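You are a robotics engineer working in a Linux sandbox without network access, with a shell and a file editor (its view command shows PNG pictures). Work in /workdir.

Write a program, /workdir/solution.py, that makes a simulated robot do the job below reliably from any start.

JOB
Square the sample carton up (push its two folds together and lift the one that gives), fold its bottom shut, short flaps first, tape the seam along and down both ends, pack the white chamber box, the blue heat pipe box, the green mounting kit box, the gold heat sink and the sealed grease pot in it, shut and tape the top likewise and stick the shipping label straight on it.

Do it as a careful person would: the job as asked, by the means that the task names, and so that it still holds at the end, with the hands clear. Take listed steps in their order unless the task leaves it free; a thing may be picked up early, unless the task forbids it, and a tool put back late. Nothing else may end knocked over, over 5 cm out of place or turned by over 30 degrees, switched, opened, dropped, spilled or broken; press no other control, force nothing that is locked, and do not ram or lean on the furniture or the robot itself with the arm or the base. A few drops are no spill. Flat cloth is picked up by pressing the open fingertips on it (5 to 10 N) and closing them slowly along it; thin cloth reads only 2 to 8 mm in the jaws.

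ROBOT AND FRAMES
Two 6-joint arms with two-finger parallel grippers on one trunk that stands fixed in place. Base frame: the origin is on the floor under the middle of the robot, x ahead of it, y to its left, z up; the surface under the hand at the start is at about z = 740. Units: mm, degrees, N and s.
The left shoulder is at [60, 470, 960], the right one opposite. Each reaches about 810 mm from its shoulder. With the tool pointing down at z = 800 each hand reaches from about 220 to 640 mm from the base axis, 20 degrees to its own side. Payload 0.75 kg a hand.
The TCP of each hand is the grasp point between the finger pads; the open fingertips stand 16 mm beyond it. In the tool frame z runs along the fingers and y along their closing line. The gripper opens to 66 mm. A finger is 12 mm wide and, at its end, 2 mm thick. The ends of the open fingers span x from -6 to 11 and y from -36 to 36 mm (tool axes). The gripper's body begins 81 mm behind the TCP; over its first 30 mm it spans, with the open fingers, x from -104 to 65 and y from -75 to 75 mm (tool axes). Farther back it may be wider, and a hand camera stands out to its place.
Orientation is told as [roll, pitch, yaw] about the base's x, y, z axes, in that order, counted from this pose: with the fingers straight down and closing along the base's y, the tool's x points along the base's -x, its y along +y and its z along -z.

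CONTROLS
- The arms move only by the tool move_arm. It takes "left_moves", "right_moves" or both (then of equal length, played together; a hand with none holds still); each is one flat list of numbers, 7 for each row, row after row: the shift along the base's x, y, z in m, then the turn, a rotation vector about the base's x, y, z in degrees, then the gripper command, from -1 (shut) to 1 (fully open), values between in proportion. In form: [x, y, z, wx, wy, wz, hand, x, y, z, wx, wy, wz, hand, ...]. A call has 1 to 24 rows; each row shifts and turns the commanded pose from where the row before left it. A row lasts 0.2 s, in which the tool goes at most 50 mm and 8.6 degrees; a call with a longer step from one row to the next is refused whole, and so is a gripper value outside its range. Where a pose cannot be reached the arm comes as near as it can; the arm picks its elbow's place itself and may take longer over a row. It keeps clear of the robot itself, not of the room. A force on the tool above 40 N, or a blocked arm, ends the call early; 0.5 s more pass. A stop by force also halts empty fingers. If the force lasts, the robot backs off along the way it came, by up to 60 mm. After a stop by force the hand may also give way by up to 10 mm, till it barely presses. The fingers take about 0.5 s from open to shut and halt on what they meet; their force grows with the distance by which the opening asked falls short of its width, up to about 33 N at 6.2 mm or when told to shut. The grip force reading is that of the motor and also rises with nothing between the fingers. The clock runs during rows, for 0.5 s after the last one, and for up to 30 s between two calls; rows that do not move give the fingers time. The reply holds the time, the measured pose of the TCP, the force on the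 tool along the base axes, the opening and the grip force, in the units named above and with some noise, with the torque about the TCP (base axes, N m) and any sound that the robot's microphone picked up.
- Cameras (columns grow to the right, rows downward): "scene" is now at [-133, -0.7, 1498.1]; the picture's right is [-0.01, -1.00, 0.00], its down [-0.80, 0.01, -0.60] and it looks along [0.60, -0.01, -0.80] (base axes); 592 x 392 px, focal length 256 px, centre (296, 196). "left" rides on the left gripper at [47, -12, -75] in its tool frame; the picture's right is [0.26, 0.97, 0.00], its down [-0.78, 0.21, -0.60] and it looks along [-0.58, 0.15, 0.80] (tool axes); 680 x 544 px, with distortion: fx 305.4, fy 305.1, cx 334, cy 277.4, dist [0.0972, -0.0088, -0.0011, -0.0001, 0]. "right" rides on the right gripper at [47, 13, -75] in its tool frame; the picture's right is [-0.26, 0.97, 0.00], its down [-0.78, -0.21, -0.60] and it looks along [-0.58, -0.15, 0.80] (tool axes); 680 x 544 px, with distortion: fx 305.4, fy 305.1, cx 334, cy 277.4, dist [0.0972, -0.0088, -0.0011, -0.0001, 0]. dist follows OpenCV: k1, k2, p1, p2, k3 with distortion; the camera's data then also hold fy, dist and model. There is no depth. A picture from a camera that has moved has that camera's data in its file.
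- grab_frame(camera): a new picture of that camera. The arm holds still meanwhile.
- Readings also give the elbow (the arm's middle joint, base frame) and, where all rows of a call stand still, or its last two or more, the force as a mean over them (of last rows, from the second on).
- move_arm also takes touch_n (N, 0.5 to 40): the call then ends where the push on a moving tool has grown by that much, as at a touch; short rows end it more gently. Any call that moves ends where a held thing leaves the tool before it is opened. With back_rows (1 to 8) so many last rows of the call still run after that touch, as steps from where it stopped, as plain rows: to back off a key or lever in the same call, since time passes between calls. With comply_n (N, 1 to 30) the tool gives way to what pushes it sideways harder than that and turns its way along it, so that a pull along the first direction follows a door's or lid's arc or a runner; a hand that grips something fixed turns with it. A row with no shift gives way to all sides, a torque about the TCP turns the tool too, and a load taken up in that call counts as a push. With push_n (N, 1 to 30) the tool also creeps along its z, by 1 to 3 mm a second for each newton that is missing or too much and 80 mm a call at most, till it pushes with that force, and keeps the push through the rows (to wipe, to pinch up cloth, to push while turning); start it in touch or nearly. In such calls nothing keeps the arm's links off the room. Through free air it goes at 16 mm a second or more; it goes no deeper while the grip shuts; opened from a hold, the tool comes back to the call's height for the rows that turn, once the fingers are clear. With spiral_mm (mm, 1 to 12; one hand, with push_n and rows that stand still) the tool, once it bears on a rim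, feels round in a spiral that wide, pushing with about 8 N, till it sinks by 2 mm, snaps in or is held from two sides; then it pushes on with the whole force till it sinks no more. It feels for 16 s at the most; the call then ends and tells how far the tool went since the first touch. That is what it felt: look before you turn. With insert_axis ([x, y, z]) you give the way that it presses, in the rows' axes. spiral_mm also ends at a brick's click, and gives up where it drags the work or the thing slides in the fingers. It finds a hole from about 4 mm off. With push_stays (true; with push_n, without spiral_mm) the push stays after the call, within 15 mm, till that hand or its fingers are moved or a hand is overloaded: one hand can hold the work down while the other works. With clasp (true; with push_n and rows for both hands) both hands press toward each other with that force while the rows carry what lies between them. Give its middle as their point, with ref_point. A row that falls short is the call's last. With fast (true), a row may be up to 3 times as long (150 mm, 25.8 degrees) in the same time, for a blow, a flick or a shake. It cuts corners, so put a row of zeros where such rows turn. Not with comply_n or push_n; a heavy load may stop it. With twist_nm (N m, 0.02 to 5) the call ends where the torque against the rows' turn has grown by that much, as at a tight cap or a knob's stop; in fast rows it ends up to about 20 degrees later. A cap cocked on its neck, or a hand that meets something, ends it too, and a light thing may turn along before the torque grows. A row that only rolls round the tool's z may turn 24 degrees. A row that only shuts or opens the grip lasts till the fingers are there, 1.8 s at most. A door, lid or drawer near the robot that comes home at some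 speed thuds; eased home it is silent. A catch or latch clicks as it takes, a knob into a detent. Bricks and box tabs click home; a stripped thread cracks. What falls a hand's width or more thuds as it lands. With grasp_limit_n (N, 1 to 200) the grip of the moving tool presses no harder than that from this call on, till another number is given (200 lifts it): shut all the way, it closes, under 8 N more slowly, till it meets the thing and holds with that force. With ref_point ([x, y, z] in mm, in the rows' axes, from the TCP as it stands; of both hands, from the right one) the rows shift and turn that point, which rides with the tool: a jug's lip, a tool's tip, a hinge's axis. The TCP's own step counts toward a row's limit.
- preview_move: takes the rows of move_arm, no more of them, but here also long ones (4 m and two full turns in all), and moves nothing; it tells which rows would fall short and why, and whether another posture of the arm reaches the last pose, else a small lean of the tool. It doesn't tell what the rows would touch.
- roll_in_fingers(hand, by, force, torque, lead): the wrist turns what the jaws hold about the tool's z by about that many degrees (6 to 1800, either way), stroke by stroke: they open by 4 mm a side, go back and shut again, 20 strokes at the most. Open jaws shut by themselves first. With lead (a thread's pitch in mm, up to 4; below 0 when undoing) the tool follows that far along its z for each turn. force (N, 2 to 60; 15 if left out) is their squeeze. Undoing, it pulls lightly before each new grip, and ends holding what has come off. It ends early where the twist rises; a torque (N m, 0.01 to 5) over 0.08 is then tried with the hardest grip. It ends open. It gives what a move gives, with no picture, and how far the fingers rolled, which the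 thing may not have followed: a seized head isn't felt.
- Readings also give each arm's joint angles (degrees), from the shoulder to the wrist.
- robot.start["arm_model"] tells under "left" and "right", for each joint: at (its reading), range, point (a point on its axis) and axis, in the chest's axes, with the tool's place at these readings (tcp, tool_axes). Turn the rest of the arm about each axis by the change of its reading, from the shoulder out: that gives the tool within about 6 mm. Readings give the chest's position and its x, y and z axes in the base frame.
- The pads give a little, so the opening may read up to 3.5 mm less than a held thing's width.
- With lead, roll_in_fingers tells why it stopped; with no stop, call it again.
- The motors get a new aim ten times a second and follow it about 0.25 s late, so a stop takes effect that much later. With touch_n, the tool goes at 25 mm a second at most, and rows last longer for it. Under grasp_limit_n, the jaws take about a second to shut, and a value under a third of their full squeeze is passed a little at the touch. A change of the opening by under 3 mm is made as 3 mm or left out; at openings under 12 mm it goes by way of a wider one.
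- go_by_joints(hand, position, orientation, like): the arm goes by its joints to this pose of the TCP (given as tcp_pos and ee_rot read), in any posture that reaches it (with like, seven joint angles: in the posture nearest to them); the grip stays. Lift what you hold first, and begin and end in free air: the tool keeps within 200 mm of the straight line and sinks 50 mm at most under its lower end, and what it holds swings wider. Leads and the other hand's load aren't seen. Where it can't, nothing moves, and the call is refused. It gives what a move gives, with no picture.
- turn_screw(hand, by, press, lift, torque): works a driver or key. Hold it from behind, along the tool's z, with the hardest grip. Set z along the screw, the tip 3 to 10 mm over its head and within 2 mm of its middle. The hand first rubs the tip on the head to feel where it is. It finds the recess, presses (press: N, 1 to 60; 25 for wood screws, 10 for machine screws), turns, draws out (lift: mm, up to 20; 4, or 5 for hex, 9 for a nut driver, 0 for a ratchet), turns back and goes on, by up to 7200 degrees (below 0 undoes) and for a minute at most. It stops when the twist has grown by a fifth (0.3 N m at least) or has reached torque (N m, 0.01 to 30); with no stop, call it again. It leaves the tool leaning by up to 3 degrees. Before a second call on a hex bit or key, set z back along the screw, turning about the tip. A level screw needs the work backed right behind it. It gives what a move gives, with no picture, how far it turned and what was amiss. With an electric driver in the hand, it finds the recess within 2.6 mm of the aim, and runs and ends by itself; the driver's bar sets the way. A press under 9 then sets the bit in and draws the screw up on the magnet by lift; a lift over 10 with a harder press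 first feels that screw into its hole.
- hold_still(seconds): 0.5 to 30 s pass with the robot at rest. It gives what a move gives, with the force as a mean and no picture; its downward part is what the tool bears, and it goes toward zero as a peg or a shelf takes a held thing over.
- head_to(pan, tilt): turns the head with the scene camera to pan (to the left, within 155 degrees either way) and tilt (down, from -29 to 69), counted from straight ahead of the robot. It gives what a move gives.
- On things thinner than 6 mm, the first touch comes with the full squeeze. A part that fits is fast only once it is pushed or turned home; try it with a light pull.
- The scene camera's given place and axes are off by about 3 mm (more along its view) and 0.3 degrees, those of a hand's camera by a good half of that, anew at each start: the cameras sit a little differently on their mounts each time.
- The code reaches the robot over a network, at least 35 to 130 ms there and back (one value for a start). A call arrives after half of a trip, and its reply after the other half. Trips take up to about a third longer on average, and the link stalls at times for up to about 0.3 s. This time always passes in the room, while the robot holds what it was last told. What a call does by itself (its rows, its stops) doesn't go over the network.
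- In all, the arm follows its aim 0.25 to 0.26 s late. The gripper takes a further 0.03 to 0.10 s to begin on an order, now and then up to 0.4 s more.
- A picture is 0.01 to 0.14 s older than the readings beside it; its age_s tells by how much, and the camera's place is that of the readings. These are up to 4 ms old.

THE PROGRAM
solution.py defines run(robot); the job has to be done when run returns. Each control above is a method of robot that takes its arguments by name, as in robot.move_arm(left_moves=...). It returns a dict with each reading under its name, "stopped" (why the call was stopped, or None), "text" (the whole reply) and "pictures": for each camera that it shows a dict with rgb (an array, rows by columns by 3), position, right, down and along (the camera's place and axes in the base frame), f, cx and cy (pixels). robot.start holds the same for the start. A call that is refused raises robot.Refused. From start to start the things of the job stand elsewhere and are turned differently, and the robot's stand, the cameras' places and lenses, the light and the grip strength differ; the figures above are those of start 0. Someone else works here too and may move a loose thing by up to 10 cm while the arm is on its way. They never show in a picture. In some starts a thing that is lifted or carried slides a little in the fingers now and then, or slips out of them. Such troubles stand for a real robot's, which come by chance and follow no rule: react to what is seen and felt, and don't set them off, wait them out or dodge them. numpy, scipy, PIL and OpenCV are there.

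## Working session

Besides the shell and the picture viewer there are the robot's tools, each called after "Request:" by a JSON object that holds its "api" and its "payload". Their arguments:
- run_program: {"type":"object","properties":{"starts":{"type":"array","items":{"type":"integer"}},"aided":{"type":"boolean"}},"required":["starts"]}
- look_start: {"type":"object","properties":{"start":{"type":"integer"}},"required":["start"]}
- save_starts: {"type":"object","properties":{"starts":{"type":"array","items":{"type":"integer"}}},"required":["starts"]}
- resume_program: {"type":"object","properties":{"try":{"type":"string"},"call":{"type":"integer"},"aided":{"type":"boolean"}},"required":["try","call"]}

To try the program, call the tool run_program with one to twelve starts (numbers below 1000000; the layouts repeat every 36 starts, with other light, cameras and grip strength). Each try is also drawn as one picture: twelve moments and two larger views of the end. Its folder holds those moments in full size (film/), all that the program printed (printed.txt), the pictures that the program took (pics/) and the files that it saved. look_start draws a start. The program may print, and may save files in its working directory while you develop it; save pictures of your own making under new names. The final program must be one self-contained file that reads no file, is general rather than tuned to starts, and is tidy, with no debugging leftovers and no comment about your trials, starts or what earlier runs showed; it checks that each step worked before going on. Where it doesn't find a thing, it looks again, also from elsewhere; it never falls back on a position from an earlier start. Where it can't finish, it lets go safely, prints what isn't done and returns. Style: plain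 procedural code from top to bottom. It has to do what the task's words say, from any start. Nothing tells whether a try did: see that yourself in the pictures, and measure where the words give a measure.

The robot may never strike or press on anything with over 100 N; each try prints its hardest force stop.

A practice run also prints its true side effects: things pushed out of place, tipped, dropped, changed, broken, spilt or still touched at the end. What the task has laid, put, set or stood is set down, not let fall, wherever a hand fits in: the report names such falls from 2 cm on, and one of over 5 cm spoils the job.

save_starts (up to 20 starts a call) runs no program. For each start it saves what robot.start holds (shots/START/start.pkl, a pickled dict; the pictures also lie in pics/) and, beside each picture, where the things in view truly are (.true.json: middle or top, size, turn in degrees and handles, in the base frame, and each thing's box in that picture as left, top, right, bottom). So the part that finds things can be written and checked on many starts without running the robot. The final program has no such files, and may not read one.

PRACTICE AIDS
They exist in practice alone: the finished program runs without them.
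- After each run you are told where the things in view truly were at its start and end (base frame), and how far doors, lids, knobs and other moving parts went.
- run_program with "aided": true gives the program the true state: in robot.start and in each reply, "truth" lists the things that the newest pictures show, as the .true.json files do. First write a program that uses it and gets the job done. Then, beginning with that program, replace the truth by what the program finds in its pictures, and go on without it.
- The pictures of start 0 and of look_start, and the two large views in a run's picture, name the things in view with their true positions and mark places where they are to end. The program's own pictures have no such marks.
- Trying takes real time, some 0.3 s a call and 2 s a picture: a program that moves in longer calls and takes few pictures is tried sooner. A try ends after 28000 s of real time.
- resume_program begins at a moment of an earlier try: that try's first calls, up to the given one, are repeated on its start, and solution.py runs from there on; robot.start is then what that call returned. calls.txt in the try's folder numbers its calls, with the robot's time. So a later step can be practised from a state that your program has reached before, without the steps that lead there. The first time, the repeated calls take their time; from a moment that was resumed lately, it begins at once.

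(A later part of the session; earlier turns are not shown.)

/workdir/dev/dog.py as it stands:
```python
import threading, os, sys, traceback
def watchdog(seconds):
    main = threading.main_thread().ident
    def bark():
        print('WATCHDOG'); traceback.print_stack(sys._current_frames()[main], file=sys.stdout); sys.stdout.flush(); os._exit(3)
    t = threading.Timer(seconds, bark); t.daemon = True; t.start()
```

```bash
cd /workdir; ls; ls dev; ls runs | tail -20; wc -l dev/*.py; cat dev/mk.sh
```

```text
__pycache__
dev
pics
runs
shots
solution.py
start0
v
cal.pkl
calfit.py
calmod.py
devx.py
dog.py
dry.py
dv.py
e1.py
e2.py
e3.py
e4.py
e5.py
e6.py
kin.py
lib0.py
mk.sh
mont.py
mot.py
mot0.py
sq.py
t.py
vis.py
002_start1
004_start0
005_start0
005_start5
006_start0
006_start1
006_start5
007_start0
007_start1
007_start108
007_start36
007_start5
007_start72
008_start0
009_start0
009_start108
009_start36
009_start72
   20 dev/calfit.py
   26 dev/calmod.py
   45 dev/devx.py
    6 dev/dog.py
   60 dev/dry.py
   39 dev/dv.py
   23 dev/e1.py
   30 dev/e2.py
   29 dev/e3.py
   72 dev/e4.py
   22 dev/e5.py
   61 dev/e6.py
   70 dev/kin.py
   48 dev/lib0.py
   14 dev/mont.py
  144 dev/mot.py
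   53 dev/mot0.py
   34 dev/sq.py
    8 dev/t.py
   95 dev/vis.py
  899 total
#!/bin/bash
cd /workdir/dev; cat dog.py kin.py vis.py mot.py "${@:1:$#-1}" devx.py "${@: -1}" > ../solution.py; python3 -m py_compile ../solution.py
```

```bash
cd /workdir; cat dev/kin.py dev/mot.py
```

```text
import numpy as np, cv2, time, pickle
from scipy.spatial.transform import Rotation as Rot
from scipy.optimize import least_squares
DOWN = np.diag([-1.0, 1.0, -1.0])
SIDE = {'left': -1.0, 'right': 1.0}
LIMITS = np.array([[-175, 175], [-104, 70], [2, 178], [-175, 175], [-105, 126], [-175, 175]], float)
def A(*v): return np.array(v, float)
def unit(v):
    v = np.asarray(v, float); return v / np.linalg.norm(v)
def rot_of(rpy): return Rot.from_euler('xyz', rpy, degrees=True).as_matrix() @ DOWN
def rpy_of(R): return Rot.from_matrix(R @ DOWN).as_euler('xyz', degrees=True)
def rv(v): return cv2.Rodrigues(np.radians(np.asarray(v, float)))[0]
def rvof(R): return np.degrees(Rot.from_matrix(R).as_rotvec())
def Rx(a):
    c, s = np.cos(np.radians(a)), np.sin(np.radians(a)); return np.array([[1, 0, 0], [0, c, -s], [0, s, c]])
def Ry(a):
    c, s = np.cos(np.radians(a)), np.sin(np.radians(a)); return np.array([[c, 0, s], [0, 1, 0], [-s, 0, c]])
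def Rz(a):
    c, s = np.cos(np.radians(a)), np.sin(np.radians(a)); return np.array([[c, -s, 0], [s, c, 0], [0, 0, 1]])
def wrap(a): return (a + 180) % 360 - 180
def frame(z, y=None, x=None):
    z = unit(z)
    if y is not None:
        y = np.asarray(y, float); y = unit(y - z * (y @ z)); x = np.cross(y, z)
    else:
        x = np.asarray(x, float); x = unit(x - z * (x @ z)); y = np.cross(z, x)
    return np.column_stack([x, y, z])
def shoulder(h): return A(60, -470 * SIDE[h], 960)
def chain(h, q):
    R1 = Rz(q[0]); R2 = R1 @ Ry(q[1]); R3 = R2 @ Ry(q[2]); R4 = R3 @ Rz(q[3]); R5 = R4 @ Ry(q[4]); R6 = R5 @ Rz(q[5])
    s = shoulder(h); e = s + R2 @ A(59.55, 0, 300); w = e + 300 * R3[:, 2]
    return w + 199.7 * R6[:, 2], R6, np.array([s, s, e, e, w, w]), np.array([R1[:, 2], R2[:, 1], R3[:, 1], R4[:, 2], R5[:, 1], R6[:, 2]])
def fk(h, q): return chain(h, q)[:2]
def ik(h, p, R, near=None, margin=1.0):
    w = p - 199.7 * R[:, 2] - shoulder(h)
    up, d = np.hypot(59.55, 300), np.linalg.norm(w)
    c = (d * d - up * up - 300 ** 2) / (2 * up * 300)
    if abs(c) > 0.995: return None
    bend = np.arccos(c); lean = np.degrees(np.arctan2(59.55, 300))
    a1 = np.degrees(np.arctan2(w[1], w[0]))
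    a2 = np.degrees(np.arctan2(np.hypot(w[0], w[1]), w[2]) - np.arctan2(300 * np.sin(bend), up + 300 * np.cos(bend))) - lean
    a3 = np.degrees(bend) + lean
    M = (Rz(a1) @ Ry(a2 + a3)).T @ R
    out = []
    for s in (1, -1):
        q = A(a1, a2, a3, np.degrees(np.arctan2(s * M[1, 2], s * M[0, 2])), s * np.degrees(np.arccos(np.clip(M[2, 2], -1, 1))), np.degrees(np.arctan2(s * M[2, 1], -s * M[2, 0])))
        if np.all(q > LIMITS[:, 0] + margin) and np.all(q < LIMITS[:, 1] - margin): out.append(q)
    if not out: return None
    near = A(0, 0, 90, 0, 60, 0) if near is None else near
    return min(out, key=lambda q: np.abs(q - near)[3:].sum())
def joints_of(r, h):
    q = np.array(r[h + '_joint angles'], float)[[0, 1, 3, 4, 5, 6]]
    return q * A(SIDE[h], 1, 1, SIDE[h], 1, SIDE[h])
def project(cam, P):
    c = (np.asarray(P, float) - cam['p']) @ cam['R']
    z = np.maximum(c[..., 2], 1e-3); x, y = c[..., 0] / z, c[..., 1] / z
    k1, k2, p1, p2 = cam['dist'][:4]
    r2 = np.minimum(x * x + y * y, 3.5); g = 1 + k1 * r2 + k2 * r2 * r2
    return np.stack([cam['fx'] * (x * g + 2 * p1 * x * y + p2 * (r2 + 2 * x * x)) + cam['cx'], cam['fy'] * (y * g + p1 * (r2 + 2 * y * y) + 2 * p2 * x * y) + cam['cy']], -1)
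def rays(cam, uv):
    uv = np.asarray(uv, float).reshape(-1, 1, 2)
    K = np.array([[cam['fx'], 0, cam['cx']], [0, cam['fy'], cam['cy']], [0, 0, 1]])
    xy = cv2.undistortPoints(uv, K, cam['dist']).reshape(-1, 2)
    return np.column_stack([xy, np.ones(len(xy))]) @ cam['R'].T
def on_plane(cam, uv, z):
    d = rays(cam, uv); return cam['p'] + d * ((z - cam['p'][2]) / d[:, 2])[:, None]
def camera_of(pic):
    R = np.column_stack([pic['right'], pic['down'], pic['along']]).astype(float)
    u, _, v = np.linalg.svd(R)
    return {'p': np.array(pic['position'], float), 'R': u @ v, 'fx': float(pic['f']), 'fy': float(pic.get('fy', pic['f'])), 'cx': float(pic['cx']), 'cy': float(pic['cy']), 'dist': np.array(pic.get('dist', [0] * 5), float), 'rgb': pic.get('rgb')}
S = {}
HANDS = ('left', 'right')
UP = A(0, 0, 1)
class Trouble(Exception):
    """A step did not work and cannot be mended."""
def read_pose(h):
    r = S['reply']; return np.array(r[h + '_tcp_pos'], float), rot_of(r[h + '_ee_rot'])
def joints(h): return joints_of(S['reply'], h) + S['offset'][h]
def pose(h):
    q = joints_of(S['reply'], h); p, R = read_pose(h)
    (p0, R0), (p1, R1) = fk(h, q), fk(h, q + S['offset'][h])
    return p + p1 - p0, R1 @ R0.T @ R
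def force(h): return np.array(S['reply'][h + '_force'], float)
def width(h): return float(S['reply'][h + '_width'])
def weight_torque(h, q):
    p, R, at, axes = chain(h, q); s, e, w = at[0], at[2], at[4]; g = np.zeros(6)
    for last, c, kg in ((1, (s + e) / 2, 0.8), (2, e + 0.35 * (w - e), 0.32), (3, e + 0.85 * (w - e), 0.42), (5, p - R @ A(-10, 0, 125), 0.85), (5, p + R @ S['load'][h][0], S['load'][h][1])):
        g[:last + 1] += (np.cross((c - at[:last + 1]) / 1000, A(0, 0, -9.81 * kg)) * axes[:last + 1]).sum(1)
    return g
def aim_for(h, q, way):
    """The pose to command so that the soft joints come to rest at q after turning the given way."""
    g = weight_torque(h, q)
    p, R = fk(h, q - S['offset'][h] - A(0, 0.177, 0.05, 0.17, 0.5, 0) * g + way * A(0.22, 0.68 + 0.074 * abs(g[1]), 0.52, 0.3, 0.3, 0.22))
    return p + S['trim'][h], R
def begin(robot):
    S.update(robot=robot, reply=robot.start, offset={h: np.zeros(6) for h in HANDS}, fix={c: np.zeros(6) for c in HANDS + ('scene',)}, jaw={h: 66.0 for h in HANDS}, load={h: (np.zeros(3), 0) for h in HANDS}, aim={}, goal={}, way={}, trim={})
    for h in HANDS: resync(h)
def resync(h):
    """After a stop the command lies where the arm is."""
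    S['goal'][h] = joints(h); S['way'][h] = np.zeros(6); S['aim'][h] = read_pose(h); S['trim'][h] = np.zeros(3)
def anchor(h):
    """Sets the command anew in free air, so that it is known exactly."""
    resync(h); p, R = aim_for(h, S['goal'][h], 0)
    S['reply'] = S['robot'].go_by_joints(hand=h, position=p.tolist(), orientation=rpy_of(R).tolist()); S['aim'][h] = p, R
def play(paths, **options):
    """paths[h]: list of (true joint angles, jaw opening), one for each row. Tells whether it ran to its end."""
    n = max(len(p) for p in paths.values()); rows = {h: [] for h in paths}; aims = {h: [] for h in paths}
    for i in range(n):
        step = {}
        for h, path in paths.items():
            q, jaw = path[min(i, len(path) - 1)]; d = q - S['goal'][h]
            S['way'][h] = np.where(np.abs(d) > 0.03, np.sign(d), S['way'][h]); S['goal'][h] = q
            if jaw is not None: S['jaw'][h] = jaw
            old, new = S['aim'][h], aim_for(h, q, S['way'][h]); S['aim'][h] = new
            step[h] = (new[0] - old[0], rvof(new[1] @ old[1].T), old)
        parts = max(1, int(np.ceil(max(max(np.linalg.norm(a) / 49.5, np.linalg.norm(b) / 8.55) for a, b, _ in step.values()))))
        for h, (a, b, old) in step.items():
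            rows[h] += [[*(a / parts / 1000), *(b / parts), np.clip(S['jaw'][h] / 33 - 1, -1, 1)]] * parts
    for i in range(0, len(rows[h]), 24):
        S['reply'] = S['robot'].move_arm(**{h + '_moves': [float(v) for row in rows[h][i:i + 24] for v in row] for h in rows}, **options)
        if S['reply']['stopped'] or 'out of reach' in S['reply']['text']:
            for h in paths: resync(h)
            return False
    return True
def solve(h, p, R, near=None):
    q = ik(h, np.asarray(p, float), R, S['goal'][h] if near is None else near)
    if q is None: raise Trouble(f'the {h} hand cannot reach {np.round(p)}')
    return q
def through(h, poses):
    path, q = [], S['goal'][h]
    for p, R, jaw in poses:
        q = solve(h, p, R, q); path.append((q, jaw))
    return path
def line(a, b, n):
    turn = rvof(b[1] @ a[1].T)
    return [(a[0] + (b[0] - a[0]) * t, rv(turn * t) @ a[1], b[2] if len(b) > 2 else None) for t in np.arange(1, n + 1) / n]
def rows_for(a, b, step):
    return max(1, int(np.ceil(max(np.linalg.norm(b[0] - a[0]) / step, np.linalg.norm(rvof(b[1] @ a[1].T)) / min(8, step / 3)))))
def goal(h): return fk(h, S['goal'][h])
def go(step=40, wait=0, options=None, **goals):
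    n = max(rows_for(goal(h), g, step) for h, g in goals.items())
    paths = {h: through(h, line(goal(h), g, n)) for h, g in goals.items()}
    return play({h: p + p[-1:] * wait for h, p in paths.items()}, **(options or {}))
def swing(wait=0, **goals):
    """Goes by the joints; a goal is (joint angles, jaw) or (position, rotation, jaw)."""
    for h in goals: S['trim'][h] = np.zeros(3)
    ends = {h: g[0] if len(g[0]) == 6 else solve(h, g[0], g[1]) for h, g in goals.items()}; n = 1
    for h, q in ends.items():
        P = [fk(h, S['goal'][h] + (q - S['goal'][h]) * t) for t in np.linspace(0, 1, 11)]
        n = max([n, int(np.abs(q - S['goal'][h]).max() / 10) + 1] + [int(10 * max(np.linalg.norm(a[0] - b[0]) / 45, np.linalg.norm(rvof(a[1] @ b[1].T)) / 7.8)) + 1 for a, b in zip(P, P[1:])])
    return play({h: [(S['goal'][h] + (q - S['goal'][h]) * min(1, (i + 1) / n), goals[h][-1]) for i in range(n + wait)] for h, q in ends.items()})
def jaws(wait=3, options=None, **openings):
    return play({h: [(S['goal'][h], w)] * wait for h, w in openings.items()}, **(options or {}))
def settle(*hands):
    """In free air: trims the command by most of what the hand has missed its goal by."""
    for h in hands: S['trim'][h] = np.clip(S['trim'][h] + 0.8 * (goal(h)[0] - pose(h)[0]), -8, 8)
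def look(name):
    raw = prepare(camera_of(S['robot'].grab_frame(camera=name)['pictures'][name]))
    raw['name'] = name
    if name != 'scene':
        raw['q'] = joints_of(S['reply'], name); p, R = fk(name, raw['q'])
        raw['mount'] = (R.T @ (raw['p'] - p), R.T @ raw['R'])
    raw['told'] = (raw['p'], raw['R'])
    return corrected(raw, S['offset'].get(name), S['fix'][name])
def corrected(cam, offset, fix):
    p, R = cam['told']
    if cam['name'] != 'scene':
        t, T = fk(cam['name'], cam['q'] + offset); p, R = t + T @ cam['mount'][0], T @ cam['mount'][1]
    return dict(cam, p=p + R @ fix[:3], R=R @ rv(fix[3:]))
def mirror(h, v): return A(v[0], v[1] * SIDE[h], v[2])
def park(*hands):
    swing(**{h: (A(SIDE[h] * 20, -25, 115, 0, 75, SIDE[h] * 20), 66) for h in hands})
def top_view(cam, image, z, box, cell):
    X, Y = np.meshgrid(np.arange(box[0], box[1], cell), np.arange(box[2], box[3], cell), indexing='ij')
    P = np.stack([X, Y, X * 0 + z], -1); uv = project(cam, P).astype(np.float32)
    uv[(P - cam['p']) @ cam['R'][:, 2] < 10] = -9
    return cv2.remap(image, uv[..., 0], uv[..., 1], cv2.INTER_LINEAR)
FLAT = carton_boards(2, np.zeros((2, 4)))
def find_flat(cam):
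    card = np.where(cam['light'] < cam['dark'], 0, np.where((cam['share'] > 0.25) & (cam['share'] < 0.68), 1, -1)).astype(np.float32)
    box, cell = (-20, 800, -560, 400), 5; seen = top_view(cam, card, TABLE + 12, box, cell); best = (-1, None)
    u, v = np.meshgrid(np.arange(-56, 57) * cell, np.arange(-56, 57) * cell, indexing='ij')
    for yaw in range(-140, -39, 3):
        c, s = np.cos(np.radians(yaw)), np.sin(np.radians(yaw)); a, b = np.abs(u * c + v * s), np.abs(v * c - u * s)
        score = cv2.filter2D(seen, -1, np.where((a < 205) & (b < 137), 1, np.where((a < 225) & (b < 157), -1, 0)).astype(np.float32), borderType=cv2.BORDER_CONSTANT)
        i, j = np.unravel_index(score.argmax(), score.shape)
        if score[i, j] > best[0]: best = (score[i, j], A(box[0] + i * cell, box[2] + j * cell, yaw))
    if best[0] < 2200: return None
    x, n, _, _ = fit_outline(lambda x: ([cam], placed(FLAT, *flat_pose(*x))), best[1], [20, 20, 5], [6, 4, 3])
    return x if n > 20 else None
def view_joints(h, eye, target, roll):
    """Joint angles that put the hand's camera near eye with the target in the clear part of its picture."""
    for _ in range(14):
        z = unit(target - eye); R = frame(z, x=A(-1, 0, 0)); q = ik(h, eye + 75 * z, R, margin=0)
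        if q is not None:
            q[5] = roll; R = fk(h, q)[1] @ Ry(20); q = ik(h, eye - R @ A(47, 0, -75), R, q, margin=4)
        if q is not None and q[2] > 40 and q[4] > 15: return q
        eye = eye + 15 * unit(shoulder(h) - eye) * A(1, 1, 0)
def calibrate(scene, flat):
    mid = A(flat[0], flat[1], TABLE); cams = [scene]
    for h in HANDS:
        for offset, roll in (((-20, -130, 340), 10), ((-130, -110, 300), 70), ((-20, -300, 260), 120), ((110, -200, 290), -10), ((-40, -220, 340), -80)):
            q = view_joints(h, np.clip(mid + mirror(h, offset), (270, -900, 0), (560, 900, 2000)), mid, roll * SIDE[h])
            if q is not None: swing(wait=2, **{h: (q, 66)}); cams.append(look(h))
        park(h)
    def world(x):
        offset = {'left': x[3:9], 'right': x[9:15]}; fix = {'left': x[15:21], 'right': x[21:27], 'scene': x[27:33]}
        return [corrected(c, offset.get(c['name']), fix[c['name']] + slack) for c, slack in zip(cams, x[33:].reshape(-1, 6))], placed(FLAT, *flat_pose(*x[:3]))
    spread = np.r_[10, 10, 2, [0.5, 0.5, 0.5, 1.5, 1.5, 1.5] * 2, [0.6, 0.6, 1, 0.08, 0.08, 0.08] * 2, 3, 3, 5, 0.3, 0.3, 0.3, [1, 1, 1, 0.12, 0.12, 0.12] * len(cams)]
    x, n, error, total = fit_outline(world, np.r_[flat, 0 * spread[3:]], spread, [45, 30, 20, 10, 5, 3, 3, 2, 2], gap=10)
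    S['offset'] = {'left': x[3:9], 'right': x[9:15]}; S['fix'] = {'left': x[15:21], 'right': x[21:27], 'scene': x[27:33]}
    for h in HANDS: S['goal'][h] = S['goal'][h] + S['offset'][h]
    log('calibrated', x[:3], n, total, error, x[3:9], x[9:15], x[15:33], np.abs(x[33:].reshape(-1, 6)).max(0))
    return x[:3]
```

```bash
cd /workdir; cat dev/devx.py dev/sq.py dev/dry.py dev/dog.py; cat dev/e6.py
```

```text
np.set_printoptions(suppress=True, linewidth=220, precision=1)
CALLS = []; LOG = open('log.txt', 'w')
def log(*a): print(' '.join(str(v) for v in ['[%d]' % (len(CALLS) + S.get('call0', 0))] + [np.round(v, 2).tolist() if isinstance(v, np.ndarray) else round(v, 2) if isinstance(v, float) else v for v in a]).replace(',', '').replace('.0 ', ' ').replace('.0]', ']'), file=LOG, flush=True)
class Spy:
    def __init__(s, robot): s.r = robot; s.start = robot.start; s.Refused = robot.Refused
    def __getattr__(s, name):
        def call(**kw):
            r = getattr(s.r, name)(**kw)
            if 'truth' in r: S['truth'] = {t['name']: t for t in r['truth']}
            if name != 'preview_move':
                CALLS.append((name, {k: v for k, v in kw.items()}, {k: v for k, v in r.items() if k not in ('pictures', 'text')}, pickle.loads(pickle.dumps({k: S.get(k) for k in ('aim', 'goal', 'offset', 'fix')}))))
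                if r['stopped']: log('STOP', r['stopped'])
                extra = [l for l in r['text'].splitlines() if not any(l.startswith(k) for k in ('time_s', 'left_', 'right_', 'chest', 'head pan', 'left joints', 'right joints', 'taken', 'stops so far'))]
                if extra and not r['stopped']: log('TEXT', ' | '.join(extra)[:300])
            return r
        return call
def start_no(): return int(os.getcwd().split('start')[-1].split('_')[0])
def show(tag, *hands):
    for h in hands:
        p, R = pose(h); g, G = goal(h)
        log(tag, h[0], 'p', p.round(0), 'err', (p - g).round(1), rvof(R @ G.T).round(1), 'F', force(h), 'w', width(h), 'q', joints(h).round(0))
def carton_truth(tag=''):
    T = S.get('truth', {}); c = T.get('sample carton')
    log(tag, 'carton', (c['centre'], c['yaw'], c['tilt']) if c else None, {n[14:].replace(' flap', '').replace('bottom', 'b').replace('top', 't'): t['now'] for n, t in T.items() if 'now' in t})
def checkpoint(name):
    n = len(CALLS) + S.get('call0', 0)
    pickle.dump({**{k: v for k, v in S.items() if k != 'robot'}, 'call0': n}, open(f'ck_{name}.pkl', 'wb')); log('CHECKPOINT', name, os.path.basename(os.getcwd()), n)
def restore(robot, run, name):
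    S.update(pickle.load(open(f'/workdir/runs/{run}/ck_{name}.pkl', 'rb'))); S['robot'] = robot; S.setdefault('trim', {h: np.zeros(3) for h in HANDS})
def cached(robot):
    """skip the calibration: take it from an earlier run on the same layout"""
    import glob
    begin(robot); anchor('left'); anchor('right'); park(*HANDS); S['reply'] = robot.head_to(pan=0, tilt=52)
    n = start_no(); fs = sorted(glob.glob(f'/workdir/runs/*_start{n}/ck_cal.pkl')); fs = [f for f in fs if f.split('/')[3] >= '007'] or sorted(glob.glob(f'/workdir/runs/*_start{n % 36}/ck_cal.pkl'))
    K = pickle.load(open(fs[-1], 'rb')); S['offset'] = K['offset']; S['flat'] = K['flat']
    if fs[-1].split('/')[3].endswith(f'start{n}'): S['fix'] = K['fix']
    for h in HANDS: S['goal'][h] = S['goal'][h] + S['offset'][h]
    return S['flat']
def now(*names): return [S['truth'].get('sample carton ' + n, {}).get('now') for n in names]
def brief(tag, *hands): log(tag, *[v for h in hands for v in (h[0], (pose(h)[0] - goal(h)[0]).round().astype(int), force(h).round().astype(int))])
def run(robot):
    watchdog(WATCH)
    try: main(Spy(robot))
    except Trouble as e: log('TROUBLE', e); traceback.print_exc(file=LOG); print('TROUBLE', e)
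    finally: pickle.dump(CALLS, open('calls.pkl', 'wb'))
def cs(a): return np.cos(np.radians(a)), np.sin(np.radians(a))
def tag(t): S['tag'] = t
def track(**poses): return play({h: through(h, p) for h, p in poses.items()})
def square(flat, rolls=(1, 1), over=90):
    e = Rz(flat[2]) @ A(1, 0, 0); a = np.cross(UP, e); c = A(flat[0], flat[1], TABLE)
    def tool(s, tip, tilt=15, roll=0, jaw=50):
        R = frame(-s * e * cs(tilt)[1] - UP * cs(tilt)[0], x=s * e - UP * 0.1) @ Rz(roll)
        return tip - R @ A(np.interp(tilt, (50, 90), (-3, 2.5)), 0, 16), R, jaw
    def hand(s, out, z, tilt=15, roll=0, jaw=50): return tool(s, c + s * (205 + out) * e + z * UP, tilt, roll, jaw)
    def arc(t):
        F = c + 42 * e + 4 * UP + (170 - np.interp(t, (10, 40), (0, 6))) * (e * cs(t)[0] + UP * cs(t)[1])
        return tool(1, F + np.interp(t, (9, 25, 50), (22, 10, 0)) * unit(c - 200 * e - F), np.interp(t, (50, 90), (15, 30)))
    tag('over'); swing(wait=1, right=hand(1, 14, 70), left=hand(-1, 14, 70))
    go(step=20, wait=1, right=hand(1, 14, 25), left=hand(-1, 14, 18)); st('near'); settle(*HANDS)
    tag('down'); go(step=8, wait=1, right=hand(1, 12, 9.5), left=hand(-1, 12, 3)); st('down')
    go(step=6, right=hand(1, -14, 9.5), left=hand(-1, -9, 3)); st('touch')
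    tag('lift'); track(right=[arc(t) for t in (3.5, 5, 7, 9, 12)]); st('12')
    T = (15, 19, 24, 30, 36, 42, 48, 54, 60, 66, 72, 78, 84, 90)
    track(right=[arc(t) for t in T], left=[hand(-1, np.interp(t, (15, 40, 70, 90), (-9, -7, -7, -4)), np.interp(t, (30, 70, 90), (3, 5, 14)), np.interp(t, (20, 90), (15, 48))) for t in T]); st('90')
    tag('leftup'); U = np.linspace(0, 1, 17)[1:]
    track(left=[hand(-1, -4 + 2 * u + 33 * abs(cs(90 * rolls[0] * max(0, 2 * u - 1))[1]) * cs(min(90, 48 + 60 * u))[0], 14 + 106 * min(1, 1.5 * u), min(90, 48 + 60 * u), 90 * rolls[0] * max(0, 2 * u - 1), 50 + 16 * u) for u in U]); st('left up')
    tag('rightdown'); U = np.linspace(0, 1, 21)[1:]
    track(right=[tool(1, c + (42 + 4 * min(1, 5 * u)) * e + (168 - 48 * u) * UP, min(90, 30 + 120 * u), 90 * rolls[1] * max(0, 2 * u - 1), 50 + 16 * u) for u in U]); st('right down')
    tag('clasp'); go(step=4, wait=1, left=hand(-1, -11, 120, 90, 90 * rolls[0], 66), right=tool(1, c + 38 * e + 120 * UP, 90, 90 * rolls[1], 66)); st('clasp')
    return c - 78 * e + 87 * UP, e
def carry(middle, moves, step=30):
    """moves: (new middle, turn as a rotation vector), each from the one before"""
    for goal_middle, turn in moves:
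        held = {h: goal(h) for h in HANDS}; n = int(max(np.linalg.norm(goal_middle - middle) / step, np.linalg.norm(turn) / 7)) + 1
        track(**{h: [(middle + (goal_middle - middle) * u + rv(turn * u) @ (p - middle), rv(turn * u) @ R, None) for u in np.arange(1, n + 1) / n] for h, (p, R) in held.items()})
        middle = goal_middle
def stand(middle, e, place):
    tag('stand'); carry(middle, [(middle + 50 * UP, 0 * e), (A(*place, 925), -45 * e), (A(*place, 900), -45 * e)]); st('turned')
    carry(A(*place, 900), [(A(*place, 877), 0 * e)], 8); st('set')
"""dry run: exec solution pieces with a kinematic stand-in; reports joint trouble and hand collisions"""
import sys,os,json
exec(open('/workdir/dev/dv.py').read())
def box_pts(x,y,z,n=(3,5,2)): return np.stack(np.meshgrid(np.linspace(*x,n[0]),np.linspace(*y,n[1]),np.linspace(*z,n[2])),-1).reshape(-1,3)
BODY=np.vstack([box_pts((-25,25),(-75,75),(-111,-81),(3,9,2)),box_pts((-104,-25),(-22,22),(-135,-92),(5,3,3)),box_pts((25,65),(-25,25),(-111,-75),(3,3,2)),box_pts((-32,32),(-36,36),(-230,-111),(3,3,6))])
def finger_pts(jaw):
    out=[]
    for s in (-1,1):
        for z in (10,0,-15,-30,-50,-70):
            t=16-z
            out+=[(x,s*(jaw/2+y),z) for x in (-3-0.15*t,8+0.12*t) for y in (0,2+0.33*t)]
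    return np.array(out,float)
def arm_pts(h,q):
    p,R,at,ax=chain(h,q); return np.array([at[2]+(at[4]-at[2])*t for t in np.linspace(0,1,9)]+[at[0]+(at[2]-at[0])*t for t in np.linspace(0.3,1,5)])
def sdf(P,box):
    c,B,s=box; d=np.abs((P-c)@B)-s
    return np.linalg.norm(np.maximum(d,0),axis=-1)+np.minimum(d.max(-1),0)
def clear(h,q,jaw,boxes,fingers=False):
    p,R=fk(h,q); P=p+(np.vstack([BODY,finger_pts(jaw)]) if fingers else BODY)@R.T; Q=arm_pts(h,q)
    return {n:min(sdf(P,b).min(),sdf(Q,b).min()-32) for n,b in boxes.items()}
def hands_gap(ql,qr,jl=66,jr=66):
    out=[]
    for h,q,j in (('left',ql,jl),('right',qr,jr)):
        p,R=fk(h,q); out.append((p+np.vstack([BODY,finger_pts(j)])@R.T,arm_pts(h,q)))
    (a,b),(c,d)=out; D=lambda u,v:np.linalg.norm(u[:,None]-v[None],axis=2).min()
    return min(D(a,c)-8,D(a,d)-35,D(b,c)-35,D(b,d)-64)
FIXED={'table':(A(500,0,700),np.eye(3),A(900,900,40)),'platform':(A(-123,0,790),np.eye(3),A(300,640,43))}
def layout(st):
    T=truth(st); c=T['sample carton'] if 'sample carton' in T else None; B=dict(FIXED)
    w=T['sample carton back wall'] if 'sample carton back wall' in T else None; l=T['sample carton left wall']; yaw=T['sample carton inside']['yaw']
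    flat=np.r_[A(*l['centre'][:2])+120*(Rz(yaw)@A(1,0,0))[:2],yaw]
    for n,t in T.items():
        if 'size' in t and 'carton' not in n:
            if 'label' in n: B['feeder']=(A(*t['centre'])+Rz(t['yaw'])@A(0,14,-38),Rz(t['yaw']),A(60,72,38))
            else: B[n.split()[0]]=(A(*t['centre']),Rz(t['yaw']),A(*t['size'])/2)
    B['leaflet']=(A(760,0,873),Ry(20),A(12,210,150))
    return flat,B
TRACE=[]
def play(paths,**o):
    n=max(len(p) for p in paths.values())
    for i in range(n):
        for h,p in paths.items():
            q,j=p[min(i,len(p)-1)]; S['goal'][h]=q
            if j is not None: S['jaw'][h]=j
        TRACE.append((S.get('tag'),dict(S['goal']),dict(S['jaw'])))
    return True
def pose(h): return goal(h)
def dry_begin():
    TRACE.clear(); S.update(offset={h:np.zeros(6) for h in HANDS},jaw={h:66 for h in HANDS},goal={h:A(SIDE[h]*20,-25,115,0,75,SIDE[h]*20) for h in HANDS},trim={},load={},tag='')
def report(B,every=1):
    tags=[]; 
    for t,_,_ in TRACE:
        if t not in tags: tags.append(t)
    for t in tags:
        idx=[i for i,x in enumerate(TRACE) if x[0]==t]; o=f'{t:10s} n{len(idx)}'
        for h in HANDS:
            Q=np.array([TRACE[i][1][h] for i in ([idx[0]-1] if idx[0] else [])+idx]); cl=[clear(h,TRACE[i][1][h],66,B) for i in idx[::every]]
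            m=min((v,n) for c in cl for n,v in c.items())
            o+=f" | {h[0]} q{Q[-1].round().astype(int).tolist()} |q5|>{np.abs(Q[:,4]).min():.0f} dq{np.abs(np.diff(Q,axis=0)).max() if len(Q)>1 else 0:.0f} {m[1]} {m[0]:.0f}".replace(', ',' ')
        print(o,f"gap {min(hands_gap(TRACE[i][1]['left'],TRACE[i][1]['right']) for i in idx[::every]):.0f}")
import threading, os, sys, traceback
def watchdog(seconds):
    main = threading.main_thread().ident
    def bark():
        print('WATCHDOG'); traceback.print_stack(sys._current_frames()[main], file=sys.stdout); sys.stdout.flush(); os._exit(3)
    t = threading.Timer(seconds, bark); t.daemon = True; t.start()
WATCH = 700
def st(tag): 
    T = S['truth']; brief(f"{tag} ang {now('left wall')} L {T.get('sample carton left wall', {}).get('centre')} B {T.get('sample carton back wall', {}).get('centre')}", *HANDS)
def square(flat, zr, zl, deficit):
    e = Rz(flat[2]) @ A(1, 0, 0); a = np.cross(UP, e); c = A(flat[0], flat[1], TABLE); look('scene')
    def tool(s, tip, tilt=15):
        R = frame(-s * e * np.sin(np.radians(tilt)) - UP * np.cos(np.radians(tilt)), x=s * e)
        return tip - R @ A(-3, 0, 16), R, 50
    def hand(s, out, z, tilt=15): return tool(s, c + s * (205 + out) * e + z * UP, tilt)
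    def arc(t, out=0):
        F = c + 40 * e + 4 * UP + (170 - np.interp(t, (10, 40), (0, deficit)) + out) * (e * np.cos(np.radians(t)) + UP * np.sin(np.radians(t)))
        return tool(1, F + np.interp(t, (9, 25, 50), (16, 6, 0)) * unit(c - 200 * e - F))
    swing(wait=1, right=hand(1, 14, 70), left=hand(-1, 14, 70))
    go(step=20, wait=1, right=hand(1, 14, zr + 15), left=hand(-1, 14, zl + 15)); settle(*HANDS, within=1)
    go(step=8, wait=1, right=hand(1, 12, zr), left=hand(-1, 12, zl)); st('down')
    go(step=6, right=hand(1, -11, zr), left=hand(-1, -7, zl)); st('touch')
    play({'right': through('right', [arc(t) for t in (3.5, 5, 7, 9, 12, 15, 19, 24, 30)])}); st('30')
    play({'right': through('right', [arc(t) for t in (36, 42, 48, 54)]), 'left': through('left', [hand(-1, -7, zl + 1, t) for t in (18, 22, 26, 30)])}); st('54'); look('scene')
    go(step=40, left=hand(-1, 30, 60, 30)); go(step=40, left=hand(-1, 170, 150, 30)); st('left away')
    last = 54
    for top in (90, 105, 120, 135):
        play({'right': through('right', [arc(t) for t in np.arange(last + 5, top + 4, 5).clip(0, top)])}); st(f'to {top}')
        if top == 90: look('scene'); look('left'); checkpoint('ninety')
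        play({'right': through('right', [arc(top - d, o) for d, o in ((3, 0), (6, 3), (9, 8), (13, 16), (18, 24), (24, 26), (30, 26), (36, 26))])}); st('released')
        S['reply'] = S['robot'].hold_still(seconds=1.5); st('later'); t = now('left wall')[0]
        if t is None or t < 40: look('scene'); return
        last = t - 14; go(step=20, right=arc(last, 26)); go(step=12, right=arc(last)); st('again')
    look('scene')
def gun_test(flat, x, beta, z):
    look('scene'); g = S['truth']['red tape gun']
    G = Rz(g['yaw']); grip = A(*g['centre']) + G @ A(x, -17, 0) + A(-4, 2, 0); grip[2] = z
    R = G @ Ry(-beta) @ DOWN
    swing(wait=1, right=(grip + 80 * UP, R, 50), left=(A(flat[0], flat[1] + 110, TABLE + 60), frame(A(0, -0.6, -1), x=A(0, 1, 0)), 66)); settle(*HANDS)
    go(step=20, wait=1, right=(grip, R, 50), left=(A(flat[0], flat[1] + 110, TABLE + 12), goal('left')[1])); brief('at', *HANDS)
    jaws(right=0, wait=4); log(width('right'), S['reply']['right_finger_force'])
    def inhand(tag):
        g = S['truth']['red tape gun']; p, R = pose('right'); v = R.T @ (A(*g['centre']) - g['handles'][0])
        piv = np.degrees(np.arctan2(v[2], -v[0])); G = np.column_stack([A(-1, 0, 0), A(0, 1, 0), A(0, 0, -1)]) @ Ry(piv)
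        log(tag, 'pivot', piv, 'side', v[1], 'centre', (R.T @ (A(*g['centre']) - p)).round(), 'w', width('right'), 'err', (p - goal('right')[0]).round(), rvof(R @ goal('right')[1].T).round(1), force('right').round()); return G, R.T @ (A(*g['centre']) - p - A(4, -2, 0))
    inhand('gripped')
    S['load']['right'] = (R.T @ G @ A(55, 15, 0), 0.35)
    go(step=12, wait=3, right=(grip + 120 * UP, R, 0)); inhand('lifted'); look('right')
    go(right=(A(400, -350, 1010), R, 0)); Gt, ct = inhand('moved')
    mid = A(flat[0], flat[1] - 40, TABLE + 13)
    def gun(contact, phi):
        Gn = np.column_stack([-UP, A(1, 0, 0), A(0, -1, 0)]) @ Rz(-phi); R = Gn @ Gt.T
        return contact + 12 * UP - Gn @ A(141, -52, 0) - R @ ct, R, 0
    swing(wait=2, right=gun(mid + A(70, 0, 40), -15)); Gt, ct = inhand('hang'); look('left'); settle('right')
    go(step=8, wait=2, right=gun(mid + A(70, 0, -12), -15)); inhand('press'); look('left'); checkpoint('press')
    for x in (30, -20, -60):
        go(step=10, wait=1, right=gun(mid + A(x, 0, -12), -15)); inhand('roll'); look('left')
    look('scene'); checkpoint('rolled'); log(list(S['truth']))
    for phi in (15, 32, 42):
        go(step=12, wait=1, right=gun(mid + A(-60, 0, -10), phi)); inhand('cut'); look('left')
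    go(step=10, wait=1, right=gun(mid + A(-80, 0, 50), 40)); inhand('away'); look('left'); look('scene')
def main(robot):
    flat = cached(robot); n = start_no()
    if n == 0: square(flat, 10, 3, 6)
    elif n == 108: square(flat, 8.5, 4.5, 12)
    elif n == 36: gun_test(flat, -33, 0, 767)
    elif n == 72: gun_test(flat, -38, 36, 767)
```

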